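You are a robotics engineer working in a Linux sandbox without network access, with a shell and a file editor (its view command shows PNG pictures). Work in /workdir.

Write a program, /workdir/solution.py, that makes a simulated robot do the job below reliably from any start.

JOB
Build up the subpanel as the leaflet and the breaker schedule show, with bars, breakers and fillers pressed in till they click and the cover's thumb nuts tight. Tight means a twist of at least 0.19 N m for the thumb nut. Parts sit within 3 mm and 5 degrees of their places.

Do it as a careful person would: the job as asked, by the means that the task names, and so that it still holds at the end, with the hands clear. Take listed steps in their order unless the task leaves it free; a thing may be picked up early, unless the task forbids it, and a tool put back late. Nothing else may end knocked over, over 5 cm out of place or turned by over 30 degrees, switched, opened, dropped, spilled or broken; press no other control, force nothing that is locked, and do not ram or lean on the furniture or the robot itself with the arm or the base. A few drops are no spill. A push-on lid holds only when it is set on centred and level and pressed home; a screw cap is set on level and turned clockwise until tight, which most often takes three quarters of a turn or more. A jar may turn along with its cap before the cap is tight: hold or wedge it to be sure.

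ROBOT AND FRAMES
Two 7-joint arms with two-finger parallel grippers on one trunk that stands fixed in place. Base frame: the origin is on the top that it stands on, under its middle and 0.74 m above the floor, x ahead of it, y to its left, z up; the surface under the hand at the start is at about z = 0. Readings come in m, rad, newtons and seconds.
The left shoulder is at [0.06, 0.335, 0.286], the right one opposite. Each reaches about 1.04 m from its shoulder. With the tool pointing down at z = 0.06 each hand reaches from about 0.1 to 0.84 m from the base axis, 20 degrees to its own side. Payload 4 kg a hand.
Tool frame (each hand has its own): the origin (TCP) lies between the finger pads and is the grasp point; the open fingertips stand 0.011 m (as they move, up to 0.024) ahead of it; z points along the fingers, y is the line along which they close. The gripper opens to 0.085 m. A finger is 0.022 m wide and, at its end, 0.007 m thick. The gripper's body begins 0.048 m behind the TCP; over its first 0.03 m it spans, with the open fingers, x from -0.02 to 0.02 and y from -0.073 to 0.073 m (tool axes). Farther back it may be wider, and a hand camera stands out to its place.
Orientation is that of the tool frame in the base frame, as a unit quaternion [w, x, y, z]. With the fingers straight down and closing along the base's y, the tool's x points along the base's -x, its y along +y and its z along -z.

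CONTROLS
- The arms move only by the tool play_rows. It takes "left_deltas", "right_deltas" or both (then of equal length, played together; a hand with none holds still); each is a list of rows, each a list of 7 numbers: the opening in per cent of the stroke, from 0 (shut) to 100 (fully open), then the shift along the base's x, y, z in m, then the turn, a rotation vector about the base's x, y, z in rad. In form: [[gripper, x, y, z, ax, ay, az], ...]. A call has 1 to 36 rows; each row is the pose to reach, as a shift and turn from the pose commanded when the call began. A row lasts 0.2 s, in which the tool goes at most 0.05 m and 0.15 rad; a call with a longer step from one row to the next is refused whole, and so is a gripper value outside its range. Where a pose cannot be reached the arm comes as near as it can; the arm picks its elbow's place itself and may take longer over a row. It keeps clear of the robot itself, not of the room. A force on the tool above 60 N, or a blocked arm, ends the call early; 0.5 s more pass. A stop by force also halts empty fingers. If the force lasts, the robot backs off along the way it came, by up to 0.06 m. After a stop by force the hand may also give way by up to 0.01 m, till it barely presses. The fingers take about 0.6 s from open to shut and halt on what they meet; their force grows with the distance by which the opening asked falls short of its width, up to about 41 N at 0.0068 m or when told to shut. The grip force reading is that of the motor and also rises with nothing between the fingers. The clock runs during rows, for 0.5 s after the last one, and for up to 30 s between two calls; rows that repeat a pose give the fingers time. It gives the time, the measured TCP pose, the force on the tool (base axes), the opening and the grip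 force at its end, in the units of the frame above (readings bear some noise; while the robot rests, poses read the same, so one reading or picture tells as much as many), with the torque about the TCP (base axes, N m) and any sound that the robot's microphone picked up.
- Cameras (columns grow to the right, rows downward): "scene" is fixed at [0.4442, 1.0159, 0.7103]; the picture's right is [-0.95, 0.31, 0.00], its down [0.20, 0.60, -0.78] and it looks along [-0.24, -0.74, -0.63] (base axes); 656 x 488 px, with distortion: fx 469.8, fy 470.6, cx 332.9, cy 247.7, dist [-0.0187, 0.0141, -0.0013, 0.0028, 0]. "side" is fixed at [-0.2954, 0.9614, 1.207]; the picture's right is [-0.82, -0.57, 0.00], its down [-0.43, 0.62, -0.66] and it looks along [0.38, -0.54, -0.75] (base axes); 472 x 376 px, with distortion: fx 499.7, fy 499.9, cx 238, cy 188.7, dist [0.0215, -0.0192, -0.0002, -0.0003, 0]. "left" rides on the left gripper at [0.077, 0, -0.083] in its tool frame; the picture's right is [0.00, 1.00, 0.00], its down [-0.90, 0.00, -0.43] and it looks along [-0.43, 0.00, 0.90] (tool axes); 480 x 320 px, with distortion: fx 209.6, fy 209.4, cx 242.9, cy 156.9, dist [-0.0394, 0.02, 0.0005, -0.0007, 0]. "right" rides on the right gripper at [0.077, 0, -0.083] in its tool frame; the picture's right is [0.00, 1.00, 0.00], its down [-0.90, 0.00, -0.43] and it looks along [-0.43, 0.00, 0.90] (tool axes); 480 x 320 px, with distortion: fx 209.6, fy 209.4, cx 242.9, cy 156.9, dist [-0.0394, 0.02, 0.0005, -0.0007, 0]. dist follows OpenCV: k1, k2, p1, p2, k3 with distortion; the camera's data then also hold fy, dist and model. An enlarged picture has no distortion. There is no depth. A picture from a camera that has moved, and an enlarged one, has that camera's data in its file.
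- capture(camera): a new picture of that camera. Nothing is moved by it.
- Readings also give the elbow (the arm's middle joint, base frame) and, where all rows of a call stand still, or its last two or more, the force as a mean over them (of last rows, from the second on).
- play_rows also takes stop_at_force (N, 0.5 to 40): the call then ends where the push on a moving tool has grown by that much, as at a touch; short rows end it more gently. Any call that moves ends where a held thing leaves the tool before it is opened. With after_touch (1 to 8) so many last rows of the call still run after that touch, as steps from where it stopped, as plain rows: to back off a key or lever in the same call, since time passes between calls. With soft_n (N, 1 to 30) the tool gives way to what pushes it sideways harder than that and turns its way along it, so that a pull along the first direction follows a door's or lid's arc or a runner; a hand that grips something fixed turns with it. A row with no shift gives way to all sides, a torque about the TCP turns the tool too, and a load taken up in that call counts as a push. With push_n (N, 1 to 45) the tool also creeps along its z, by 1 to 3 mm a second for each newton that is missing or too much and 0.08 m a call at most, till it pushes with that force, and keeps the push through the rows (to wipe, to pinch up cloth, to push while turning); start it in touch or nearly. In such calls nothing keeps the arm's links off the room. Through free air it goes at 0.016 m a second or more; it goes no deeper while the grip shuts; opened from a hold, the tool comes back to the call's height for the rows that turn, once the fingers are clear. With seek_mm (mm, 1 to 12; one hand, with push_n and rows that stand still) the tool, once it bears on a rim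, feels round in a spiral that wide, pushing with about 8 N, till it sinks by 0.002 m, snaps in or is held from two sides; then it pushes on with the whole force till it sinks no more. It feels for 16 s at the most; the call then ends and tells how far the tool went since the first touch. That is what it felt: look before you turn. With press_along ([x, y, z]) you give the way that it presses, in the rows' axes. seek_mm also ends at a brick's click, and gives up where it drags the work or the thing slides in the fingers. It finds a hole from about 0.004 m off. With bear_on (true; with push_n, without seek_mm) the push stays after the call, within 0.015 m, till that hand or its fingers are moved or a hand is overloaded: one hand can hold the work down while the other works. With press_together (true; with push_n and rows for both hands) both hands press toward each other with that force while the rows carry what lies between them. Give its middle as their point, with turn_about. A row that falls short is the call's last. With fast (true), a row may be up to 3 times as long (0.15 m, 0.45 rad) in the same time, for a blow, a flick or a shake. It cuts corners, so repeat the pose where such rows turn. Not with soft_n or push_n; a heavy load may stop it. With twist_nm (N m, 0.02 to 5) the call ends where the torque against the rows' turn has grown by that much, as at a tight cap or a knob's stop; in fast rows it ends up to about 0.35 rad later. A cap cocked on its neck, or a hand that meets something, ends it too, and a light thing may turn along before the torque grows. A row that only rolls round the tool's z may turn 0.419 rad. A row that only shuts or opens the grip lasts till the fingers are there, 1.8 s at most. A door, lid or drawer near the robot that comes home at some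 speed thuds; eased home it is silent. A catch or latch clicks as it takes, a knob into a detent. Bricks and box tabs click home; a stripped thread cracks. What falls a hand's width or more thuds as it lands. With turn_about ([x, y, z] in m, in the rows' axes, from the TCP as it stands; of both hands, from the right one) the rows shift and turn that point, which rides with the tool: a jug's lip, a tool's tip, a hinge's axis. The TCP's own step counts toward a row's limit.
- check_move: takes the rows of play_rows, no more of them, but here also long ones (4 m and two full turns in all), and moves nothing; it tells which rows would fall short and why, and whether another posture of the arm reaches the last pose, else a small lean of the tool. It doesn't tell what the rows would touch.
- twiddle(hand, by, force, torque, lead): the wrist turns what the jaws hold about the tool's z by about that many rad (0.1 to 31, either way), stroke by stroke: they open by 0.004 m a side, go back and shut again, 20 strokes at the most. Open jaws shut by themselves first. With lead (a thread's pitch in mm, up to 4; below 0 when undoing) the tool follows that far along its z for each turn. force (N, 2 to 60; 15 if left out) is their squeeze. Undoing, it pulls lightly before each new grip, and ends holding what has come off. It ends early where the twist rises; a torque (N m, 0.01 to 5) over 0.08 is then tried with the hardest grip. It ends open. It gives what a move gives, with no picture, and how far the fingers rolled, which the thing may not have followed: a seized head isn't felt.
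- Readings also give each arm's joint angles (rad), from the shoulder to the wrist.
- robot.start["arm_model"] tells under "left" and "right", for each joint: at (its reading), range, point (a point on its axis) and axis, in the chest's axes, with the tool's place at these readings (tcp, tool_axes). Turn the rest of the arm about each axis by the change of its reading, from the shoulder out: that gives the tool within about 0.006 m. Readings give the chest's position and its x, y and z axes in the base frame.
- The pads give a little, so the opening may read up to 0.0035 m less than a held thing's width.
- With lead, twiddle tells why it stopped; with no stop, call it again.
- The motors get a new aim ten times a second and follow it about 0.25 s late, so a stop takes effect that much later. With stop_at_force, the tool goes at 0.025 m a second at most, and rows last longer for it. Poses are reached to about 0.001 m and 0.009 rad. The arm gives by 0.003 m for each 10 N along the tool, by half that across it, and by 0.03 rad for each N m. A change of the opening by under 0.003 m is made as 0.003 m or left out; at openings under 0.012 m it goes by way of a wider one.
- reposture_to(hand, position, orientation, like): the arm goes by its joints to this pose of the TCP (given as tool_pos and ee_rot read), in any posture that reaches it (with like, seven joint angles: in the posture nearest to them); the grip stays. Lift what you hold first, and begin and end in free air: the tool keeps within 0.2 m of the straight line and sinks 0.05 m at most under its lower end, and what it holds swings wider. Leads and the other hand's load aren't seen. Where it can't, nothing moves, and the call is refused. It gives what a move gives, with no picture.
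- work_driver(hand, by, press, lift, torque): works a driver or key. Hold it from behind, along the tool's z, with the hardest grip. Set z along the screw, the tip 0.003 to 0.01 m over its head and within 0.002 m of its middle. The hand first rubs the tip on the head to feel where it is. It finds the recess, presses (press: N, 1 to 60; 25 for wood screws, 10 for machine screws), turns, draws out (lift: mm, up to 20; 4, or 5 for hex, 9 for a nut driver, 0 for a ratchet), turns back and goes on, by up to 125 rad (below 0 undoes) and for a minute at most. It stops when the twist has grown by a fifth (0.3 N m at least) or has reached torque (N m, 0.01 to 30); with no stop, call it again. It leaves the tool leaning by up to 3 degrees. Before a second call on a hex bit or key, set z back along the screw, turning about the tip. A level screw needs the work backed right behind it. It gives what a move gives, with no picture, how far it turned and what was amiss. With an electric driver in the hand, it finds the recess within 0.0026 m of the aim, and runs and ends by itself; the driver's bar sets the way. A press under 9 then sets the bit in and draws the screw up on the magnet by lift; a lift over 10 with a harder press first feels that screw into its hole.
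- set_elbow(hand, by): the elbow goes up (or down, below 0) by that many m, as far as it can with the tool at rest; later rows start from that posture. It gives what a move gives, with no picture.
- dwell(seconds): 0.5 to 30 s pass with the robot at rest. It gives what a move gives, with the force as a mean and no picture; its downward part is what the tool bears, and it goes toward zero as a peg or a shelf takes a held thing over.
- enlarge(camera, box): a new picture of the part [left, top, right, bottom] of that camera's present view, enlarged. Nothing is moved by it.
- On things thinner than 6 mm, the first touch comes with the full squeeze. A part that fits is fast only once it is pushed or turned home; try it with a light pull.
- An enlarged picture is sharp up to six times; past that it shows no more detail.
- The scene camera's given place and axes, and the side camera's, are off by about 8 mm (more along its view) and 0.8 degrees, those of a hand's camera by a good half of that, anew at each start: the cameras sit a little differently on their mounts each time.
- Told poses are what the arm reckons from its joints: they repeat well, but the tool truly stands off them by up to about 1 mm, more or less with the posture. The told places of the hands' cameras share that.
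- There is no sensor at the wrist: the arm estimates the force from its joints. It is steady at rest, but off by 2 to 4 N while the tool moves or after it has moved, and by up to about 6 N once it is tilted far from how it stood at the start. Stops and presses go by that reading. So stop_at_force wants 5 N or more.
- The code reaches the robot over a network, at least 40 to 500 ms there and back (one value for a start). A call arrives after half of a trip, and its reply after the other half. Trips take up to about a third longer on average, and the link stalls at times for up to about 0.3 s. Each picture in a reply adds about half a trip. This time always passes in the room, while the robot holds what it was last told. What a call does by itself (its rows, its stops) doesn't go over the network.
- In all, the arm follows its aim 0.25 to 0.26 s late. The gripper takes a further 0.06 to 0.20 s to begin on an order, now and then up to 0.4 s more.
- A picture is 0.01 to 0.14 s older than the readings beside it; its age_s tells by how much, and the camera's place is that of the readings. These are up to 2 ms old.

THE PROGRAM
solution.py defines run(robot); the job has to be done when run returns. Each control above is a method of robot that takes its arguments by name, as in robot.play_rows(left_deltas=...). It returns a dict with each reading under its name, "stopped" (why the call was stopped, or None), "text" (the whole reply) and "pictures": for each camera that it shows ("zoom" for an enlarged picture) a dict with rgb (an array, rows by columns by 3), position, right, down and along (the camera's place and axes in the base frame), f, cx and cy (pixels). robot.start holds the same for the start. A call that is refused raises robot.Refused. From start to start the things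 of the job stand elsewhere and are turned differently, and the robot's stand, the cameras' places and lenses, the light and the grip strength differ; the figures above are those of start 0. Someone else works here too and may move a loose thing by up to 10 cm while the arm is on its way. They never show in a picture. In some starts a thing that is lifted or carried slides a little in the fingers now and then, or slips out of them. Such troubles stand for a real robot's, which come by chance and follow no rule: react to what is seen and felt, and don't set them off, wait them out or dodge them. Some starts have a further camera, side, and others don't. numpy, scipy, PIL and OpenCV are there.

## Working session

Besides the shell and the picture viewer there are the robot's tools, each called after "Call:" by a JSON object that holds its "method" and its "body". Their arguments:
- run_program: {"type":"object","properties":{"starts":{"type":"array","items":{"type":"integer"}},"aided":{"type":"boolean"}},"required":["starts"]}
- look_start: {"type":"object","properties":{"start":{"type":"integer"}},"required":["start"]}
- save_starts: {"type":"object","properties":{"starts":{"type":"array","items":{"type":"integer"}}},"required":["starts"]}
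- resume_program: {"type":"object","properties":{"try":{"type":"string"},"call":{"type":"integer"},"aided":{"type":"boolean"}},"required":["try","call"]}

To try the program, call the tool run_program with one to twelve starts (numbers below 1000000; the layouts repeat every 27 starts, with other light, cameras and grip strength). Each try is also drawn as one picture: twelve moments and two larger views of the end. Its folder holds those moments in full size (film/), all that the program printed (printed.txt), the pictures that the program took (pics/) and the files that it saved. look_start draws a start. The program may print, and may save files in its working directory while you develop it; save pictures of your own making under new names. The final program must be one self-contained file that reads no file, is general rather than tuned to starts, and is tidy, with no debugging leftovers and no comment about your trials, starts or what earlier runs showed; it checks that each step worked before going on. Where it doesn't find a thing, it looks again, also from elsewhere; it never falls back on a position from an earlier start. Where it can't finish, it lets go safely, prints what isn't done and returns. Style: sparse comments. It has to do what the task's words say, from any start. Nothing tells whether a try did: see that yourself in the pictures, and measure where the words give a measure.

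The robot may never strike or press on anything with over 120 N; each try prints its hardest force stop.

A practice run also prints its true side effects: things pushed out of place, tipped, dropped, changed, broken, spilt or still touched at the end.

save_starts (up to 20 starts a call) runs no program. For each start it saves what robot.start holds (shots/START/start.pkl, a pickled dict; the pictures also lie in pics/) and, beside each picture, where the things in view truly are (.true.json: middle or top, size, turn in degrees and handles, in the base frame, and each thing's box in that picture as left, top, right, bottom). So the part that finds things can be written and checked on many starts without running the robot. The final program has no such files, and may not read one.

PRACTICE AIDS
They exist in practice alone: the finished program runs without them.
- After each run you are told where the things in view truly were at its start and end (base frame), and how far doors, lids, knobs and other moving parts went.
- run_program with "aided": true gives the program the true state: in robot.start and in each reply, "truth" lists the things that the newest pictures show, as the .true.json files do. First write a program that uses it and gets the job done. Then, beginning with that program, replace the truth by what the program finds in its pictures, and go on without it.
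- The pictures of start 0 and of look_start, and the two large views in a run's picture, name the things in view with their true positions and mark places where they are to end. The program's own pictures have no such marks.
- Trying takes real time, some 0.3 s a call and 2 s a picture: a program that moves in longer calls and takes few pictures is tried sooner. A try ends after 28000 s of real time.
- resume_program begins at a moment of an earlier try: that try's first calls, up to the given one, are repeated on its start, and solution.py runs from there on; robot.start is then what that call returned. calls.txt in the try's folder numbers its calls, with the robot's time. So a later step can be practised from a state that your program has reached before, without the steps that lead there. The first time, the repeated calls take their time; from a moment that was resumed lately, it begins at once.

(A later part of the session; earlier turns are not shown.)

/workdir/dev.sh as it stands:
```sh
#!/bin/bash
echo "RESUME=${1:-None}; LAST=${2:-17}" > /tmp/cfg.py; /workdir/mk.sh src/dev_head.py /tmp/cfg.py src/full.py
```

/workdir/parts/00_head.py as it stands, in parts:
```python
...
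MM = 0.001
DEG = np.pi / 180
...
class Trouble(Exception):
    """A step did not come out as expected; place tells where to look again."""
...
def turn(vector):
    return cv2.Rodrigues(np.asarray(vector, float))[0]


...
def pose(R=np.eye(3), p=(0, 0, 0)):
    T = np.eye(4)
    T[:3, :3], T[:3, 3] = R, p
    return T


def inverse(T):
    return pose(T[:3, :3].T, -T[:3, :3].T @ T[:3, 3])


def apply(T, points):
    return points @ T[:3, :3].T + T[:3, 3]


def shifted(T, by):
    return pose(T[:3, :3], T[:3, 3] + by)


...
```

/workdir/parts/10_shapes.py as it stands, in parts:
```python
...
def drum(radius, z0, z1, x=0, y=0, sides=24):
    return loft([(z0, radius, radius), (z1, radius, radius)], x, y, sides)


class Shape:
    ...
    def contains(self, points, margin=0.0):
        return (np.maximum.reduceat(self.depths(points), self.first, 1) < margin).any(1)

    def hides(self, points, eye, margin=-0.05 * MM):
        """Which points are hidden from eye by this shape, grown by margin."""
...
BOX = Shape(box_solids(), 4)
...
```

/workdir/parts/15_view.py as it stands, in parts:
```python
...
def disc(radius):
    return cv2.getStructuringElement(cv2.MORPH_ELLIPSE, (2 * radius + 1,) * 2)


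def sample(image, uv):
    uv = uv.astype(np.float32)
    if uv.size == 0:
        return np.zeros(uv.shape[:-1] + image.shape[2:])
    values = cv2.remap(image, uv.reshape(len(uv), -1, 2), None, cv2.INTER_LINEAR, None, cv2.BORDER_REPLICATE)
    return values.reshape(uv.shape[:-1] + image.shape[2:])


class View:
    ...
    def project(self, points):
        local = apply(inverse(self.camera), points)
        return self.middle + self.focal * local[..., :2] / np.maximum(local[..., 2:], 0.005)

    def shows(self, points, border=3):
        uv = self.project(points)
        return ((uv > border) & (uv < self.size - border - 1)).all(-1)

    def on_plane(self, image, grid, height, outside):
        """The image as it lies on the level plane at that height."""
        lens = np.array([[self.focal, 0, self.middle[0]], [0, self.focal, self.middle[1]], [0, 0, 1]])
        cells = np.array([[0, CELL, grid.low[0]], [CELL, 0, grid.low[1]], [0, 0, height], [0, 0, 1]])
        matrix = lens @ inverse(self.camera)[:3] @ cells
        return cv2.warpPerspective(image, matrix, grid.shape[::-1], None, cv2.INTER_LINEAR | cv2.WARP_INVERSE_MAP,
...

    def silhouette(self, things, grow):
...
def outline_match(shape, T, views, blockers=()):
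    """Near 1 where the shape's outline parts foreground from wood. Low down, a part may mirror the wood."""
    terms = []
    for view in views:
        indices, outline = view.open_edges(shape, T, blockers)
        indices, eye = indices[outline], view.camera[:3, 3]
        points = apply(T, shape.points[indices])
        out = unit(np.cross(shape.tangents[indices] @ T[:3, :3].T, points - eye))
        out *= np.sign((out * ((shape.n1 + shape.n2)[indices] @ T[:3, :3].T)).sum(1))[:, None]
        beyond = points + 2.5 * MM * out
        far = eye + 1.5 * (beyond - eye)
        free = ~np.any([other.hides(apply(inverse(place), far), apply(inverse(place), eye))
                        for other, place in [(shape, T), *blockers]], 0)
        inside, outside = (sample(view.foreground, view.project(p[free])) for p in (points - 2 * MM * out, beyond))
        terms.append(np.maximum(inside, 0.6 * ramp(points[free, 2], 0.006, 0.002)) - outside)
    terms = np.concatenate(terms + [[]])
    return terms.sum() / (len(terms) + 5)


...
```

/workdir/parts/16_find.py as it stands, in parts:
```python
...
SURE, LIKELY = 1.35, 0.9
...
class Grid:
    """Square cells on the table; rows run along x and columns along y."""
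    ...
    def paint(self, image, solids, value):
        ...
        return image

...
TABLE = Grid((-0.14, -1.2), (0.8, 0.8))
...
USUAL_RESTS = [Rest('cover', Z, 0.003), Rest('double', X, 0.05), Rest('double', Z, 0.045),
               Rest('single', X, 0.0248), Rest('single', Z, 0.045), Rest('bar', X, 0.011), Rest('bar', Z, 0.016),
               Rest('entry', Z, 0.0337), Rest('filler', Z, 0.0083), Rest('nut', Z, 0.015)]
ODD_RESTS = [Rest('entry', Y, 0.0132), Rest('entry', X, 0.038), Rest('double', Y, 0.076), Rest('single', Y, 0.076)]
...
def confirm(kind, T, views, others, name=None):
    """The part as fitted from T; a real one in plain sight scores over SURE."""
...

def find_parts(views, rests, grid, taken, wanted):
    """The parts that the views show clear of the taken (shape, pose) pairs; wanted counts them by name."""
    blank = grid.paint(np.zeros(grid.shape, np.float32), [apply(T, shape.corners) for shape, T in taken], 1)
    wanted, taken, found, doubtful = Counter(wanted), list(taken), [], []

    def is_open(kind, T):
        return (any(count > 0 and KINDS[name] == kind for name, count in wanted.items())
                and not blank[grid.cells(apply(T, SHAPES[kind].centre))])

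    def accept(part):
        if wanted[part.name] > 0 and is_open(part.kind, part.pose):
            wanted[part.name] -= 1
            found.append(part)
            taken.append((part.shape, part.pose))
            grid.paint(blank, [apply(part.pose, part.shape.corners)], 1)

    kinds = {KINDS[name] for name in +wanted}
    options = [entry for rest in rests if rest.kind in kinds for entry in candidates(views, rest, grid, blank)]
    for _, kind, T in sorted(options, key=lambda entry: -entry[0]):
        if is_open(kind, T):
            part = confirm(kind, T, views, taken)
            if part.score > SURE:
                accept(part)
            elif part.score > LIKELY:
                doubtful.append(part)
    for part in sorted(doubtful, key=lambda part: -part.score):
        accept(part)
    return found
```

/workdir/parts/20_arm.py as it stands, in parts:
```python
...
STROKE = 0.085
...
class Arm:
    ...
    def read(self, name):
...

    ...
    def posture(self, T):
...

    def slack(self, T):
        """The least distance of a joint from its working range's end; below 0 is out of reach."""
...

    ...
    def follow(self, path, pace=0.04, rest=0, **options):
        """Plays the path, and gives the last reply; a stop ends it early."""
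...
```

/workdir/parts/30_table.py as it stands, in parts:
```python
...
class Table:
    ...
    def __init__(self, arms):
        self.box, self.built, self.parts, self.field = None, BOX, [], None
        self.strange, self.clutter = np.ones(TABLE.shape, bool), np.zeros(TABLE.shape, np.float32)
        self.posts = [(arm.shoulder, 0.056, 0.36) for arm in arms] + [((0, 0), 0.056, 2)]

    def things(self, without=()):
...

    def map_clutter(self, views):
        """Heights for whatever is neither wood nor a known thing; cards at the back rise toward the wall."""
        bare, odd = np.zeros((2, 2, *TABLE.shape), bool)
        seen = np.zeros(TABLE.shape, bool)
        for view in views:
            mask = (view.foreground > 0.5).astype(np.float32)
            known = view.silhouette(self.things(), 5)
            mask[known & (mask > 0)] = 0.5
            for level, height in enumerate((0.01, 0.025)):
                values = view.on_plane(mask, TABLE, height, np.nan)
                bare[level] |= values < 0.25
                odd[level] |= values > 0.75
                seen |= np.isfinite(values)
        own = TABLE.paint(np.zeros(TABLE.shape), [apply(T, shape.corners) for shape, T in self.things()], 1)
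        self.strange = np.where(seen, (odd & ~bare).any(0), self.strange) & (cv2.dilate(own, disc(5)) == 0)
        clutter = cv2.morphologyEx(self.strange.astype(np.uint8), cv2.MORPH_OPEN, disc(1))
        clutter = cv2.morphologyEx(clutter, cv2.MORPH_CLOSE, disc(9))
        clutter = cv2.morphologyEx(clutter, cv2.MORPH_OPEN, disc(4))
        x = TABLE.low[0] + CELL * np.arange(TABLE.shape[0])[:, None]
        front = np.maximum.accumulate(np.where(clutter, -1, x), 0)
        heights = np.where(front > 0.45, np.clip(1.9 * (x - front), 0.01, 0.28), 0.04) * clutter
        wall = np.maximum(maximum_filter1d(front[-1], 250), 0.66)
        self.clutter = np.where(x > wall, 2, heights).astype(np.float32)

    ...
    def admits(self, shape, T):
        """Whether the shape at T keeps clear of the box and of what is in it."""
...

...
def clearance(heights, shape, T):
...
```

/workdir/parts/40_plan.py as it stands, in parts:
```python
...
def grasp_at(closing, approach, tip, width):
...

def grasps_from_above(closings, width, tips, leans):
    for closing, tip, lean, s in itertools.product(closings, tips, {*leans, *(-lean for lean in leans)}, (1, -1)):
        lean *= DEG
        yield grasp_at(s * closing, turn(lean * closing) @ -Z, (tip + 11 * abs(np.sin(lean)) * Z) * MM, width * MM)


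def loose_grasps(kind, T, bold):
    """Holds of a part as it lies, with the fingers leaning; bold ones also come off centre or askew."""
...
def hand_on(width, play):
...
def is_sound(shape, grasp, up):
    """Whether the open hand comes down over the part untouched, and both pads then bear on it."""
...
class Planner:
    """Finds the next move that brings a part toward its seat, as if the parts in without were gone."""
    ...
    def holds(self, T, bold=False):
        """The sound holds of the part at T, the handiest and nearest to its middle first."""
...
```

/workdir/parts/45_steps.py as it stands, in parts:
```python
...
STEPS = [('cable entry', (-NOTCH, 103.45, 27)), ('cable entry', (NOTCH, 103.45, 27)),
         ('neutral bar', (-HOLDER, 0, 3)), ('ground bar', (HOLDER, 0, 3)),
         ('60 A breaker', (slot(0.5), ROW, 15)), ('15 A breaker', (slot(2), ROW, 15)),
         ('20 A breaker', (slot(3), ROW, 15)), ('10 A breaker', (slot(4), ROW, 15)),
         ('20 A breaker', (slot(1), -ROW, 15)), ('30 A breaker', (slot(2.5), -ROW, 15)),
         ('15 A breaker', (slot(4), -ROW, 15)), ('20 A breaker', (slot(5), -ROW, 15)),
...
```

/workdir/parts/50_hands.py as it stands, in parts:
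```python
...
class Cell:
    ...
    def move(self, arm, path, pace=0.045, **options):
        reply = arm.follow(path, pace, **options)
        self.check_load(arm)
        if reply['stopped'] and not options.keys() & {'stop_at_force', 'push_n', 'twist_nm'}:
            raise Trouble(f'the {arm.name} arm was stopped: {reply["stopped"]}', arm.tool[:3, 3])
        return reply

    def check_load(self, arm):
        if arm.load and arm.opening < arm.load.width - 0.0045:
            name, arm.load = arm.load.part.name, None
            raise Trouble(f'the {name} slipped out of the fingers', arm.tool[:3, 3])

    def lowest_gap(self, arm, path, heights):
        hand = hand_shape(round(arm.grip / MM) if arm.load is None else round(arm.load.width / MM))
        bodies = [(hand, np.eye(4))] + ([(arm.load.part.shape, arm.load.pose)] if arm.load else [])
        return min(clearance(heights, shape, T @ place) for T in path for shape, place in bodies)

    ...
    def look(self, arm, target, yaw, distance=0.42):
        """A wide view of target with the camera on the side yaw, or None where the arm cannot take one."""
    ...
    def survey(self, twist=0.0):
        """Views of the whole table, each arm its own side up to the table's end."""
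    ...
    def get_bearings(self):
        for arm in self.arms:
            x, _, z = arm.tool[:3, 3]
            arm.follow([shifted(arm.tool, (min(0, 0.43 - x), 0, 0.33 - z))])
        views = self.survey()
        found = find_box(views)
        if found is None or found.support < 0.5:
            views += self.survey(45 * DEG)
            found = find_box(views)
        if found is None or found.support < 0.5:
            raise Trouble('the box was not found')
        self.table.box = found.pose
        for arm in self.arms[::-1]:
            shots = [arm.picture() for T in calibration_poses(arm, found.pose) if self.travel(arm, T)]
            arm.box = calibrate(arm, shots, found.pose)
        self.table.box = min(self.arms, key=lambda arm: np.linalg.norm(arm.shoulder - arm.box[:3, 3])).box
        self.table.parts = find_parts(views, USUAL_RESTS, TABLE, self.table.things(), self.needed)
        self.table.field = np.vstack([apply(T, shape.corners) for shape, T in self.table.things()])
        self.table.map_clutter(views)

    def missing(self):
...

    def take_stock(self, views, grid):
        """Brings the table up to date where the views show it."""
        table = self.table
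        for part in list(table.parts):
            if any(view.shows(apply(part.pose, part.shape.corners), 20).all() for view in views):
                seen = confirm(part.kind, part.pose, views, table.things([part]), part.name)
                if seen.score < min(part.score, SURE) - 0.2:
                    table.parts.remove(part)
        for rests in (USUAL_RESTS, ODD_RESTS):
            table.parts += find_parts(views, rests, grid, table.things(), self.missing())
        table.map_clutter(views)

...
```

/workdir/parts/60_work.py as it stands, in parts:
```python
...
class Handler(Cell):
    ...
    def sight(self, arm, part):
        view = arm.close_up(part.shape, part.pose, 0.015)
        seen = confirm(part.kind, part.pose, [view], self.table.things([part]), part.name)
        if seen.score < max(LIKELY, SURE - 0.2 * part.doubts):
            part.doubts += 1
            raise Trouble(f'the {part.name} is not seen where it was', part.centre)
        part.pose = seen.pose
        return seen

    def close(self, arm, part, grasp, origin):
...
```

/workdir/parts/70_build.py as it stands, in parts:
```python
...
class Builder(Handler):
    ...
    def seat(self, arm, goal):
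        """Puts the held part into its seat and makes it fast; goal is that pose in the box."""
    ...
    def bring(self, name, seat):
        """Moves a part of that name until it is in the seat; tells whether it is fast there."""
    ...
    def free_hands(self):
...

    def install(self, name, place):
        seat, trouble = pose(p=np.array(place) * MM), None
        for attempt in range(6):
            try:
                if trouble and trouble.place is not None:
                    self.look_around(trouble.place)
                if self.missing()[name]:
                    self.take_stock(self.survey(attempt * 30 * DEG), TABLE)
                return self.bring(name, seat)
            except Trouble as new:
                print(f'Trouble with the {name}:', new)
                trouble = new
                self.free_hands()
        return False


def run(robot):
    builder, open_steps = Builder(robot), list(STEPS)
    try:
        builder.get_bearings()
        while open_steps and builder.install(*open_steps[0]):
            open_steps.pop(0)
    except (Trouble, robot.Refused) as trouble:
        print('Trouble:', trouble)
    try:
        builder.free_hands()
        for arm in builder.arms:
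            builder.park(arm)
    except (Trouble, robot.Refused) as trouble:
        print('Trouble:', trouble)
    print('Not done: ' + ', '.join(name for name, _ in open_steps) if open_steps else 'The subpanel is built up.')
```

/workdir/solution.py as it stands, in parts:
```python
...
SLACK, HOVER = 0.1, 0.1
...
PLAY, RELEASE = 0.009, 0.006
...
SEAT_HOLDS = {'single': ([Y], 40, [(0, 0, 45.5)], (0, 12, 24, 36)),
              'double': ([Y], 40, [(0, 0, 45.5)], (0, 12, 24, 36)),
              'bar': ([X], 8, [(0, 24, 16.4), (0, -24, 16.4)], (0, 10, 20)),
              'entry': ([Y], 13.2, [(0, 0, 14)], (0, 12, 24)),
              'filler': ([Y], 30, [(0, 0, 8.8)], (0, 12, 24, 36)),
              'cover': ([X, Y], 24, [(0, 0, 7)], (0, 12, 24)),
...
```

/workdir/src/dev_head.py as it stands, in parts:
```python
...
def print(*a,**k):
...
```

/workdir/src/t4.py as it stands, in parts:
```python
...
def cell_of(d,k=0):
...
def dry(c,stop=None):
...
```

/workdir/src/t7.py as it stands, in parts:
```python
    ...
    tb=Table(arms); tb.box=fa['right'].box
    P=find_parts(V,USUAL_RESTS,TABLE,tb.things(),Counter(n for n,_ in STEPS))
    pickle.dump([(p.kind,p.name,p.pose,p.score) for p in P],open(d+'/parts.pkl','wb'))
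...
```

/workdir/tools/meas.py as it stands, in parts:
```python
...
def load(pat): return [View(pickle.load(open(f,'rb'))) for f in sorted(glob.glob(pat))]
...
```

```bash
cd /workdir && cat > /tmp/d1.py <<'E'
import sys; sys.argv=sys.argv[:1]
exec(open('/workdir/src/t4.py').read().split("if __name__")[0])
c=cell_of('/workdir/runs/012_start10'); dry(c,2)
name=STEPS[2][0]; seat=pose(p=np.array(STEPS[2][1])*MM)
part=next(p for p in c.table.parts if p.name==name); T=part.pose
P=Planner(c,part,seat); print(part.centre,T[:3,:3],len(P.seatings),c.table.box[:3,3])
arm=c.arms[1]; R=[]
for g in loose_grasps('bar',T,True):
    tool=T@g.skew@g.tool
    R.append((min(arm.slack(tool),arm.slack(shifted(tool,HOVER*Z))+0.05),clearance(P.heights,hand_on(g.width,g.play),tool)*1000,*tool[:3,2],*tool[:3,3]*1000,is_sound(part.shape,g,T[2,:3])))
R=np.array(R); print(len(R),(R[:,0]>0.1).sum(),(R[:,1]>1).sum(),R[:,-1].sum())
A=R[R[:,0]>0.1]; print(A[np.argsort(-A[:,1])][:12])
print(len(list(P.holds(T,True))))
E
python3 /tmp/d1.py
```

```text
[ 0.07 -0.49  0.01] [[-0.   -0.13 -0.99]
 [ 0.    0.99 -0.13]
 [ 1.   -0.   -0.  ]] 0 [ 0.22 -0.53 -0.  ]
900 244 90 270.0
[[   0.29   12.94    0.21    0.37   -0.9    61.52 -474.38   43.35    0.  ]
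 [   0.29   12.94    0.21    0.37   -0.9    61.52 -474.38   43.35    0.  ]
 [   0.3    12.94    0.21    0.37   -0.9    62.45 -481.31   43.35    0.  ]
 [   0.3    12.94    0.21    0.37   -0.9    62.45 -481.31   43.35    0.  ]
 [   0.25   12.94    0.21    0.37   -0.9    60.6  -467.44   43.35    0.  ]
 [   0.25   12.94    0.21    0.37   -0.9    60.6  -467.44   43.35    0.  ]
 [   0.32   11.66    0.21    0.37   -0.9    64.69 -498.17   43.35    0.  ]
 [   0.31   11.66    0.21    0.37   -0.9    64.69 -498.17   43.35    0.  ]
 [   0.31   11.66    0.21    0.37   -0.9    63.77 -491.23   43.35    0.  ]
 [   0.31   11.66    0.21    0.37   -0.9    63.77 -491.23   43.35    0.  ]
 [   0.35    8.72    0.21    0.37   -0.9    68.79 -528.89   43.35    0.  ]
 [   0.29    8.72    0.21    0.37   -0.9    68.79 -528.89   43.35    0.  ]]
0
```

```bash
cd /workdir && cat >> /tmp/d1.py <<'E'
for g in grasps_from_above(*SEAT_HOLDS['bar']):
    tool=P.seat@g.tool
    if arm.slack(tool)>-0.1: print(tool[:3,3],tool[:3,0],tool[:3,2],round(arm.slack(tool),2),round(arm.slack(shifted(tool,0.1*Z)),2),round(clearance(P.around,hand_on(g.width,g.play),tool),3),c.table.admits(hand_on(g.width,RELEASE),tool),arm.posture(tool))
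E
python3 /tmp/d1.py | tail -9
```

```text
 [   0.29    8.72    0.21    0.37   -0.9    68.79 -528.89   43.35    0.  ]]
0
[ 0.25 -0.43  0.05] [ 0.94 -0.   -0.34] [-0.34  0.   -0.94] 0.79 1.0 0.019 False [-0.33  0.58  0.    2.29 -0.19  0.62 -0.15]
[ 0.25 -0.43  0.05] [-0.94  0.    0.34] [-0.34  0.   -0.94] -0.09 -0.01 0.019 False [-0.33  0.58  0.    2.29 -0.19  0.62  2.99]
[ 0.25 -0.43  0.04] [ 0.98 -0.   -0.17] [-0.17 -0.   -0.98] 0.32 0.7 0.019 False [-0.4   0.49  0.    2.44 -0.19  0.38 -0.22]
[ 0.25 -0.43  0.04] [-0.98  0.    0.17] [-0.17 -0.   -0.98] -0.02 0.09 0.019 False [-0.4   0.49  0.    2.44 -0.19  0.38  2.92]
[ 0.2  -0.43  0.05] [ 0.94 -0.   -0.34] [-0.34  0.   -0.94] 0.37 0.7 0.019 False [-0.39  0.54  0.    2.43 -0.27  0.51 -0.13]
[ 0.2  -0.43  0.04] [ 0.98 -0.   -0.17] [-0.17 -0.   -0.98] -0.08 0.35 0.019 False [-0.48  0.46  0.    2.58 -0.31  0.27 -0.18]
[ 0.2  -0.43  0.04] [-0.98  0.    0.17] [-0.17 -0.   -0.98] -0.08 0.15 0.019 False [-0.48  0.46  0.    2.58 -0.31  0.27  2.96]
```

```bash
cd /workdir && cat >> /tmp/d1.py <<'E'
print('----')
for g in grasps_from_above([X],8,[(0,24,16.4),(0,24,17.4),(0,30,16.4)],(0,5,10,15,20)):
    if g.tool[1,2]>0 or g.tool[1,0]<0: continue
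    local=seat@g.tool; h=hand_on(g.width,RELEASE); pts=apply(local,h.points); bad=pts[c.table.built.contains(pts)]
    near=c.table.built.points[h.contains(apply(inverse(local),c.table.built.points))]
    print(g.tool[:3,3]*1000,g.tool[:3,2],len(bad),(bad[:2]*1000).ravel(),len(near),(near[:2]*1000).ravel(),c.table.admits(h,c.table.box@local))
E
python3 /tmp/d1.py | sed -n '/----/,$p'
```

```text
----
[ 0.   24.   40.62] [ 0.  0. -1.] 0 [] 0 [] True
[ 0.   32.29 42.93] [ 0.   -0.34 -0.94] 0 [] 5 [-132.4    48.     61.   -132.4    52.01   61.  ] False
[ 0.   30.27 42.65] [ 0.   -0.26 -0.97] 0 [] 3 [-132.4   48.    61.  -129.5   48.    61. ] False
[ 0.   28.21 42.17] [ 0.   -0.17 -0.98] 0 [] 2 [-129.5   44.    61.  -129.5   40.    61. ] False
[ 0.   26.11 41.49] [ 0.   -0.09 -1.  ] 0 [] 1 [-129.5   40.    61. ] False
[ 0.   24.   41.62] [ 0.  0. -1.] 0 [] 0 [] True
[ 0.   32.29 43.93] [ 0.   -0.34 -0.94] 0 [] 1 [-129.5   48.    61. ] False
[ 0.   30.27 43.65] [ 0.   -0.26 -0.97] 0 [] 1 [-129.5   48.    61. ] False
[ 0.   28.21 43.17] [ 0.   -0.17 -0.98] 0 [] 0 [] True
[ 0.   26.11 42.49] [ 0.   -0.09 -1.  ] 0 [] 0 [] True
[ 0.   30.   40.62] [ 0.  0. -1.] 0 [] 0 [] True
[ 0.   38.29 42.93] [ 0.   -0.34 -0.94] 0 [] 4 [-132.4    52.01   61.   -132.4    56.01   61.  ] False
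[ 0.   36.27 42.65] [ 0.   -0.26 -0.97] 0 [] 3 [-132.4    52.01   61.   -129.5    52.01   61.  ] False
[ 0.   34.21 42.17] [ 0.   -0.17 -0.98] 0 [] 1 [-129.5   48.    61. ] False
[ 0.   32.11 41.49] [ 0.   -0.09 -1.  ] 0 [] 0 [] True
```

```bash
cd /workdir && python3 - <<'E'
def sub(path,a,b,count=1):
    s=open(path).read(); assert a in s,(path,a); open(path,'w').write(s.replace(a,b,count))
sub('parts/40_plan.py','''        lean *= DEG
        yield grasp_at(s * closing, turn(lean * closing) @ -Z, (tip + 11 * abs(np.sin(lean)) * Z) * MM, width * MM)
''','''        lift = 11 * np.sin(abs(lean) * DEG) + min(2, abs(lean) / 9)
        yield grasp_at(s * closing, turn(lean * DEG * closing) @ -Z, (tip + lift * Z) * MM, width * MM)
''')
sub('parts/15_view.py','''        beyond = points + 2.5 * MM * out
        far = eye + 1.5 * (beyond - eye)
        free = ~np.any([other.hides(apply(inverse(place), far), apply(inverse(place), eye))
                        for other, place in [(shape, T), *blockers]], 0)
        inside, outside = (sample(view.foreground, view.project(p[free])) for p in (points - 2 * MM * out, beyond))
''','''        within, beyond = points - 2 * MM * out, points + 2.5 * MM * out
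        tests = [(beyond, shape, T)] + [(p, *blocker) for p in (within, beyond) for blocker in blockers]
        free = ~np.any([other.hides(apply(inverse(place), eye + 1.5 * (p - eye)), apply(inverse(place), eye))
                        for p, other, place in tests], 0)
        inside, outside = (sample(view.foreground, view.project(p[free])) for p in (within, beyond))
''')
F='parts/16_find.py'
sub(F,"def find_parts(views, rests, grid, taken, wanted):","def find_parts(views, rests, grid, taken, wanted, credible):")
sub(F,'''    """The parts that the views show clear of the taken (shape, pose) pairs; wanted counts them by name."""''',
'''    """The parts that the views show clear of the taken (shape, pose) pairs.

    wanted counts them by name; credible tells whether to believe in one that is not sure.
    """''')
sub(F,"            elif part.score > LIKELY:\n","            elif part.score > LIKELY and credible(part):\n")
T='parts/30_table.py'
s=open(T).read()
i,j=s.index('    def map_clutter'),s.index('        clutter = cv2.morphologyEx(self.strange')
s=s[:i]+'''    def map_clutter(self, views, near=True):
        """Heights for whatever is neither wood nor a known thing; cards at the back rise toward the wall."""
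        bare, odd = np.zeros((2, 2, *TABLE.shape), np.uint8)
        seen = np.zeros(TABLE.shape, bool)
        for view in views:
            mask = (view.foreground > 0.5).astype(np.float32)
            known = view.silhouette(self.things(), 5)
            mask[known & (mask > 0)] = 0.5
            for level, height in enumerate((0.01, 0.025)):
                values = view.on_plane(mask, TABLE, height, np.nan)
                bare[level] += values < 0.25
                odd[level] += values > 0.75
                seen |= np.isfinite(values)
        own = TABLE.paint(np.zeros(TABLE.shape), [apply(T, shape.corners) for shape, T in self.things()], 1)
        strange = ((odd > ~self.strange) & (bare == 0)).any(0)
        self.strange = np.where(seen & near, strange, self.strange) & (cv2.dilate(own, disc(5)) == 0)
'''+s[j:]
s=s.replace("        self.box, self.built, self.parts, self.field = None, BOX, [], None\n","        self.box, self.built, self.parts, self.phantoms, self.field = None, BOX, [], [], None\n")
s=s.replace('''    def map_clutter(self''','''    def is_credible(self, part):
        return all(np.linalg.norm(part.centre - phantom.centre) > 0.02 for phantom in self.phantoms)

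    def map_clutter(self''')
open(T,'w').write(s)
H='parts/50_hands.py'
sub(H,"self.table.things(), self.needed)","self.table.things(), self.needed,\n                                      self.table.is_credible)")
s=open(H).read()
i=s.index('    def take_stock')
s=s[:i]+'''    def take_stock(self, views, place=None):
        """Brings the table up to date where the views show it; few views count only for sure parts."""
        table, grid, near = self.table, TABLE, True
        if place is not None:
            grid = Grid(place - 0.35, place + 0.35)
            near = TABLE.paint(np.zeros(TABLE.shape), [drum(0.2, 0, 1, *place[:2])], 1) > 0
        for part in list(table.parts):
            if any(view.shows(apply(part.pose, part.shape.corners), 20).all() for view in views):
                seen = confirm(part.kind, part.pose, views, table.things([part]), part.name)
                if seen.score < min(part.score, SURE) - 0.3:
                    table.parts.remove(part)
        table.parts += find_parts(views, USUAL_RESTS + ODD_RESTS, grid, table.things(), self.missing(),
                                  lambda part: len(views) > 2 and table.is_credible(part))
        table.map_clutter(views, near)

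    def look_around(self, place):
        """Looks at a place from several sides, till no part is missing."""
        place = np.r_[np.clip(place[0], 0.08, 0.5), place[1], 0]
        arm = min(self.arms, key=lambda arm: abs(np.linalg.norm((place - arm.shoulder)[:2]) - 0.35))
        arm.grip, views = STROKE, []
        for yaws in ((-90, 90), (0, 180)):
            views += filter(None, [self.look(arm, place, yaw * DEG) for yaw in yaws])
            if views:
                self.take_stock(views, place)
                if not self.missing():
                    break
'''
s=s.replace('''        reply = arm.follow(path, pace, **options)
        self.check_load(arm)
''','''        start = arm.tool[:3, 3]
        reply = arm.follow(path, pace, **options)
        if arm.load and arm.opening < arm.load.width - 0.0045:
            name, arm.load, back = arm.load.part.name, None, start - arm.tool[:3, 3]
            raise Trouble(f'the {name} slipped out of the fingers',
                          arm.tool[:3, 3] + back * 0.1 / max(0.15, np.linalg.norm(back)))
''')
i,j=s.index('    def check_load'),s.index('    def lowest_gap')
s=s[:i]+s[j:]
open(H,'w').write(s)
sub('parts/60_work.py','''            part.doubts += 1
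''','''            part.doubts += 1
            if seen.score < LIKELY:
                self.table.parts.remove(part)
                self.table.phantoms += [part] * (part.score < SURE)
''')
B='parts/70_build.py'
s=open(B).read()
i,j=s.index('    def install('),s.index('def run(robot)')
s=s[:i]+'''    def install(self, name, place):
        """One step of the leaflet, tried again after each trouble unless the same one keeps coming."""
        seat, troubles, look_at = pose(p=np.array(place) * MM), Counter(), None
        while troubles.total() < 14 and max(troubles.values(), default=0) < 5:
            try:
                if look_at is not None:
                    self.look_around(look_at)
                if self.missing()[name]:
                    self.take_stock(self.survey(troubles.total() * 25 * DEG))
                return self.bring(name, seat)
            except Trouble as trouble:
                print(f'Trouble with the {name}:', trouble)
                troubles[str(trouble)] += 1
                look_at = trouble.place
                self.free_hands()
        return False


'''+s[j:]
open(B,'w').write(s)
sub('src/t7.py',"Counter(n for n,_ in STEPS))","Counter(n for n,_ in STEPS),tb.is_credible)")
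E
python3 --version; (python3 src/t7.py runs/011_start3 runs/012_start{1,7} & python3 src/t7.py runs/012_start{8,9,5}; wait); ./dev.sh
```

```text
Python 3.13.15
runs/012_start8 17 maxerr 2.4 [] [('cable entry', np.float64(1.32))]
runs/012_start9 17 maxerr 2.3 [] [('30 A breaker', np.float64(1.33)), ('20 A breaker', np.float64(1.3)), ('20 A breaker', np.float64(1.24)), ('ground bar', np.float64(1.1))]
runs/012_start5 17 maxerr 2.0 [] []
runs/011_start3 17 maxerr 1.8 [] [('thumb nut', np.float64(1.32)), ('15 A breaker', np.float64(1.28)), ('60 A breaker', np.float64(1.24)), ('20 A breaker', np.float64(1.18)), ('thumb nut', np.float64(1.07))]
runs/012_start1 17 maxerr 3.3 [] [('15 A breaker', np.float64(1.33)), ('ground bar', np.float64(1.18)), ('60 A breaker', np.float64(1.13))]
runs/012_start7 17 maxerr 1.9 [] [('ground bar', np.float64(1.26))]
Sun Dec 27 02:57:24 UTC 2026
```

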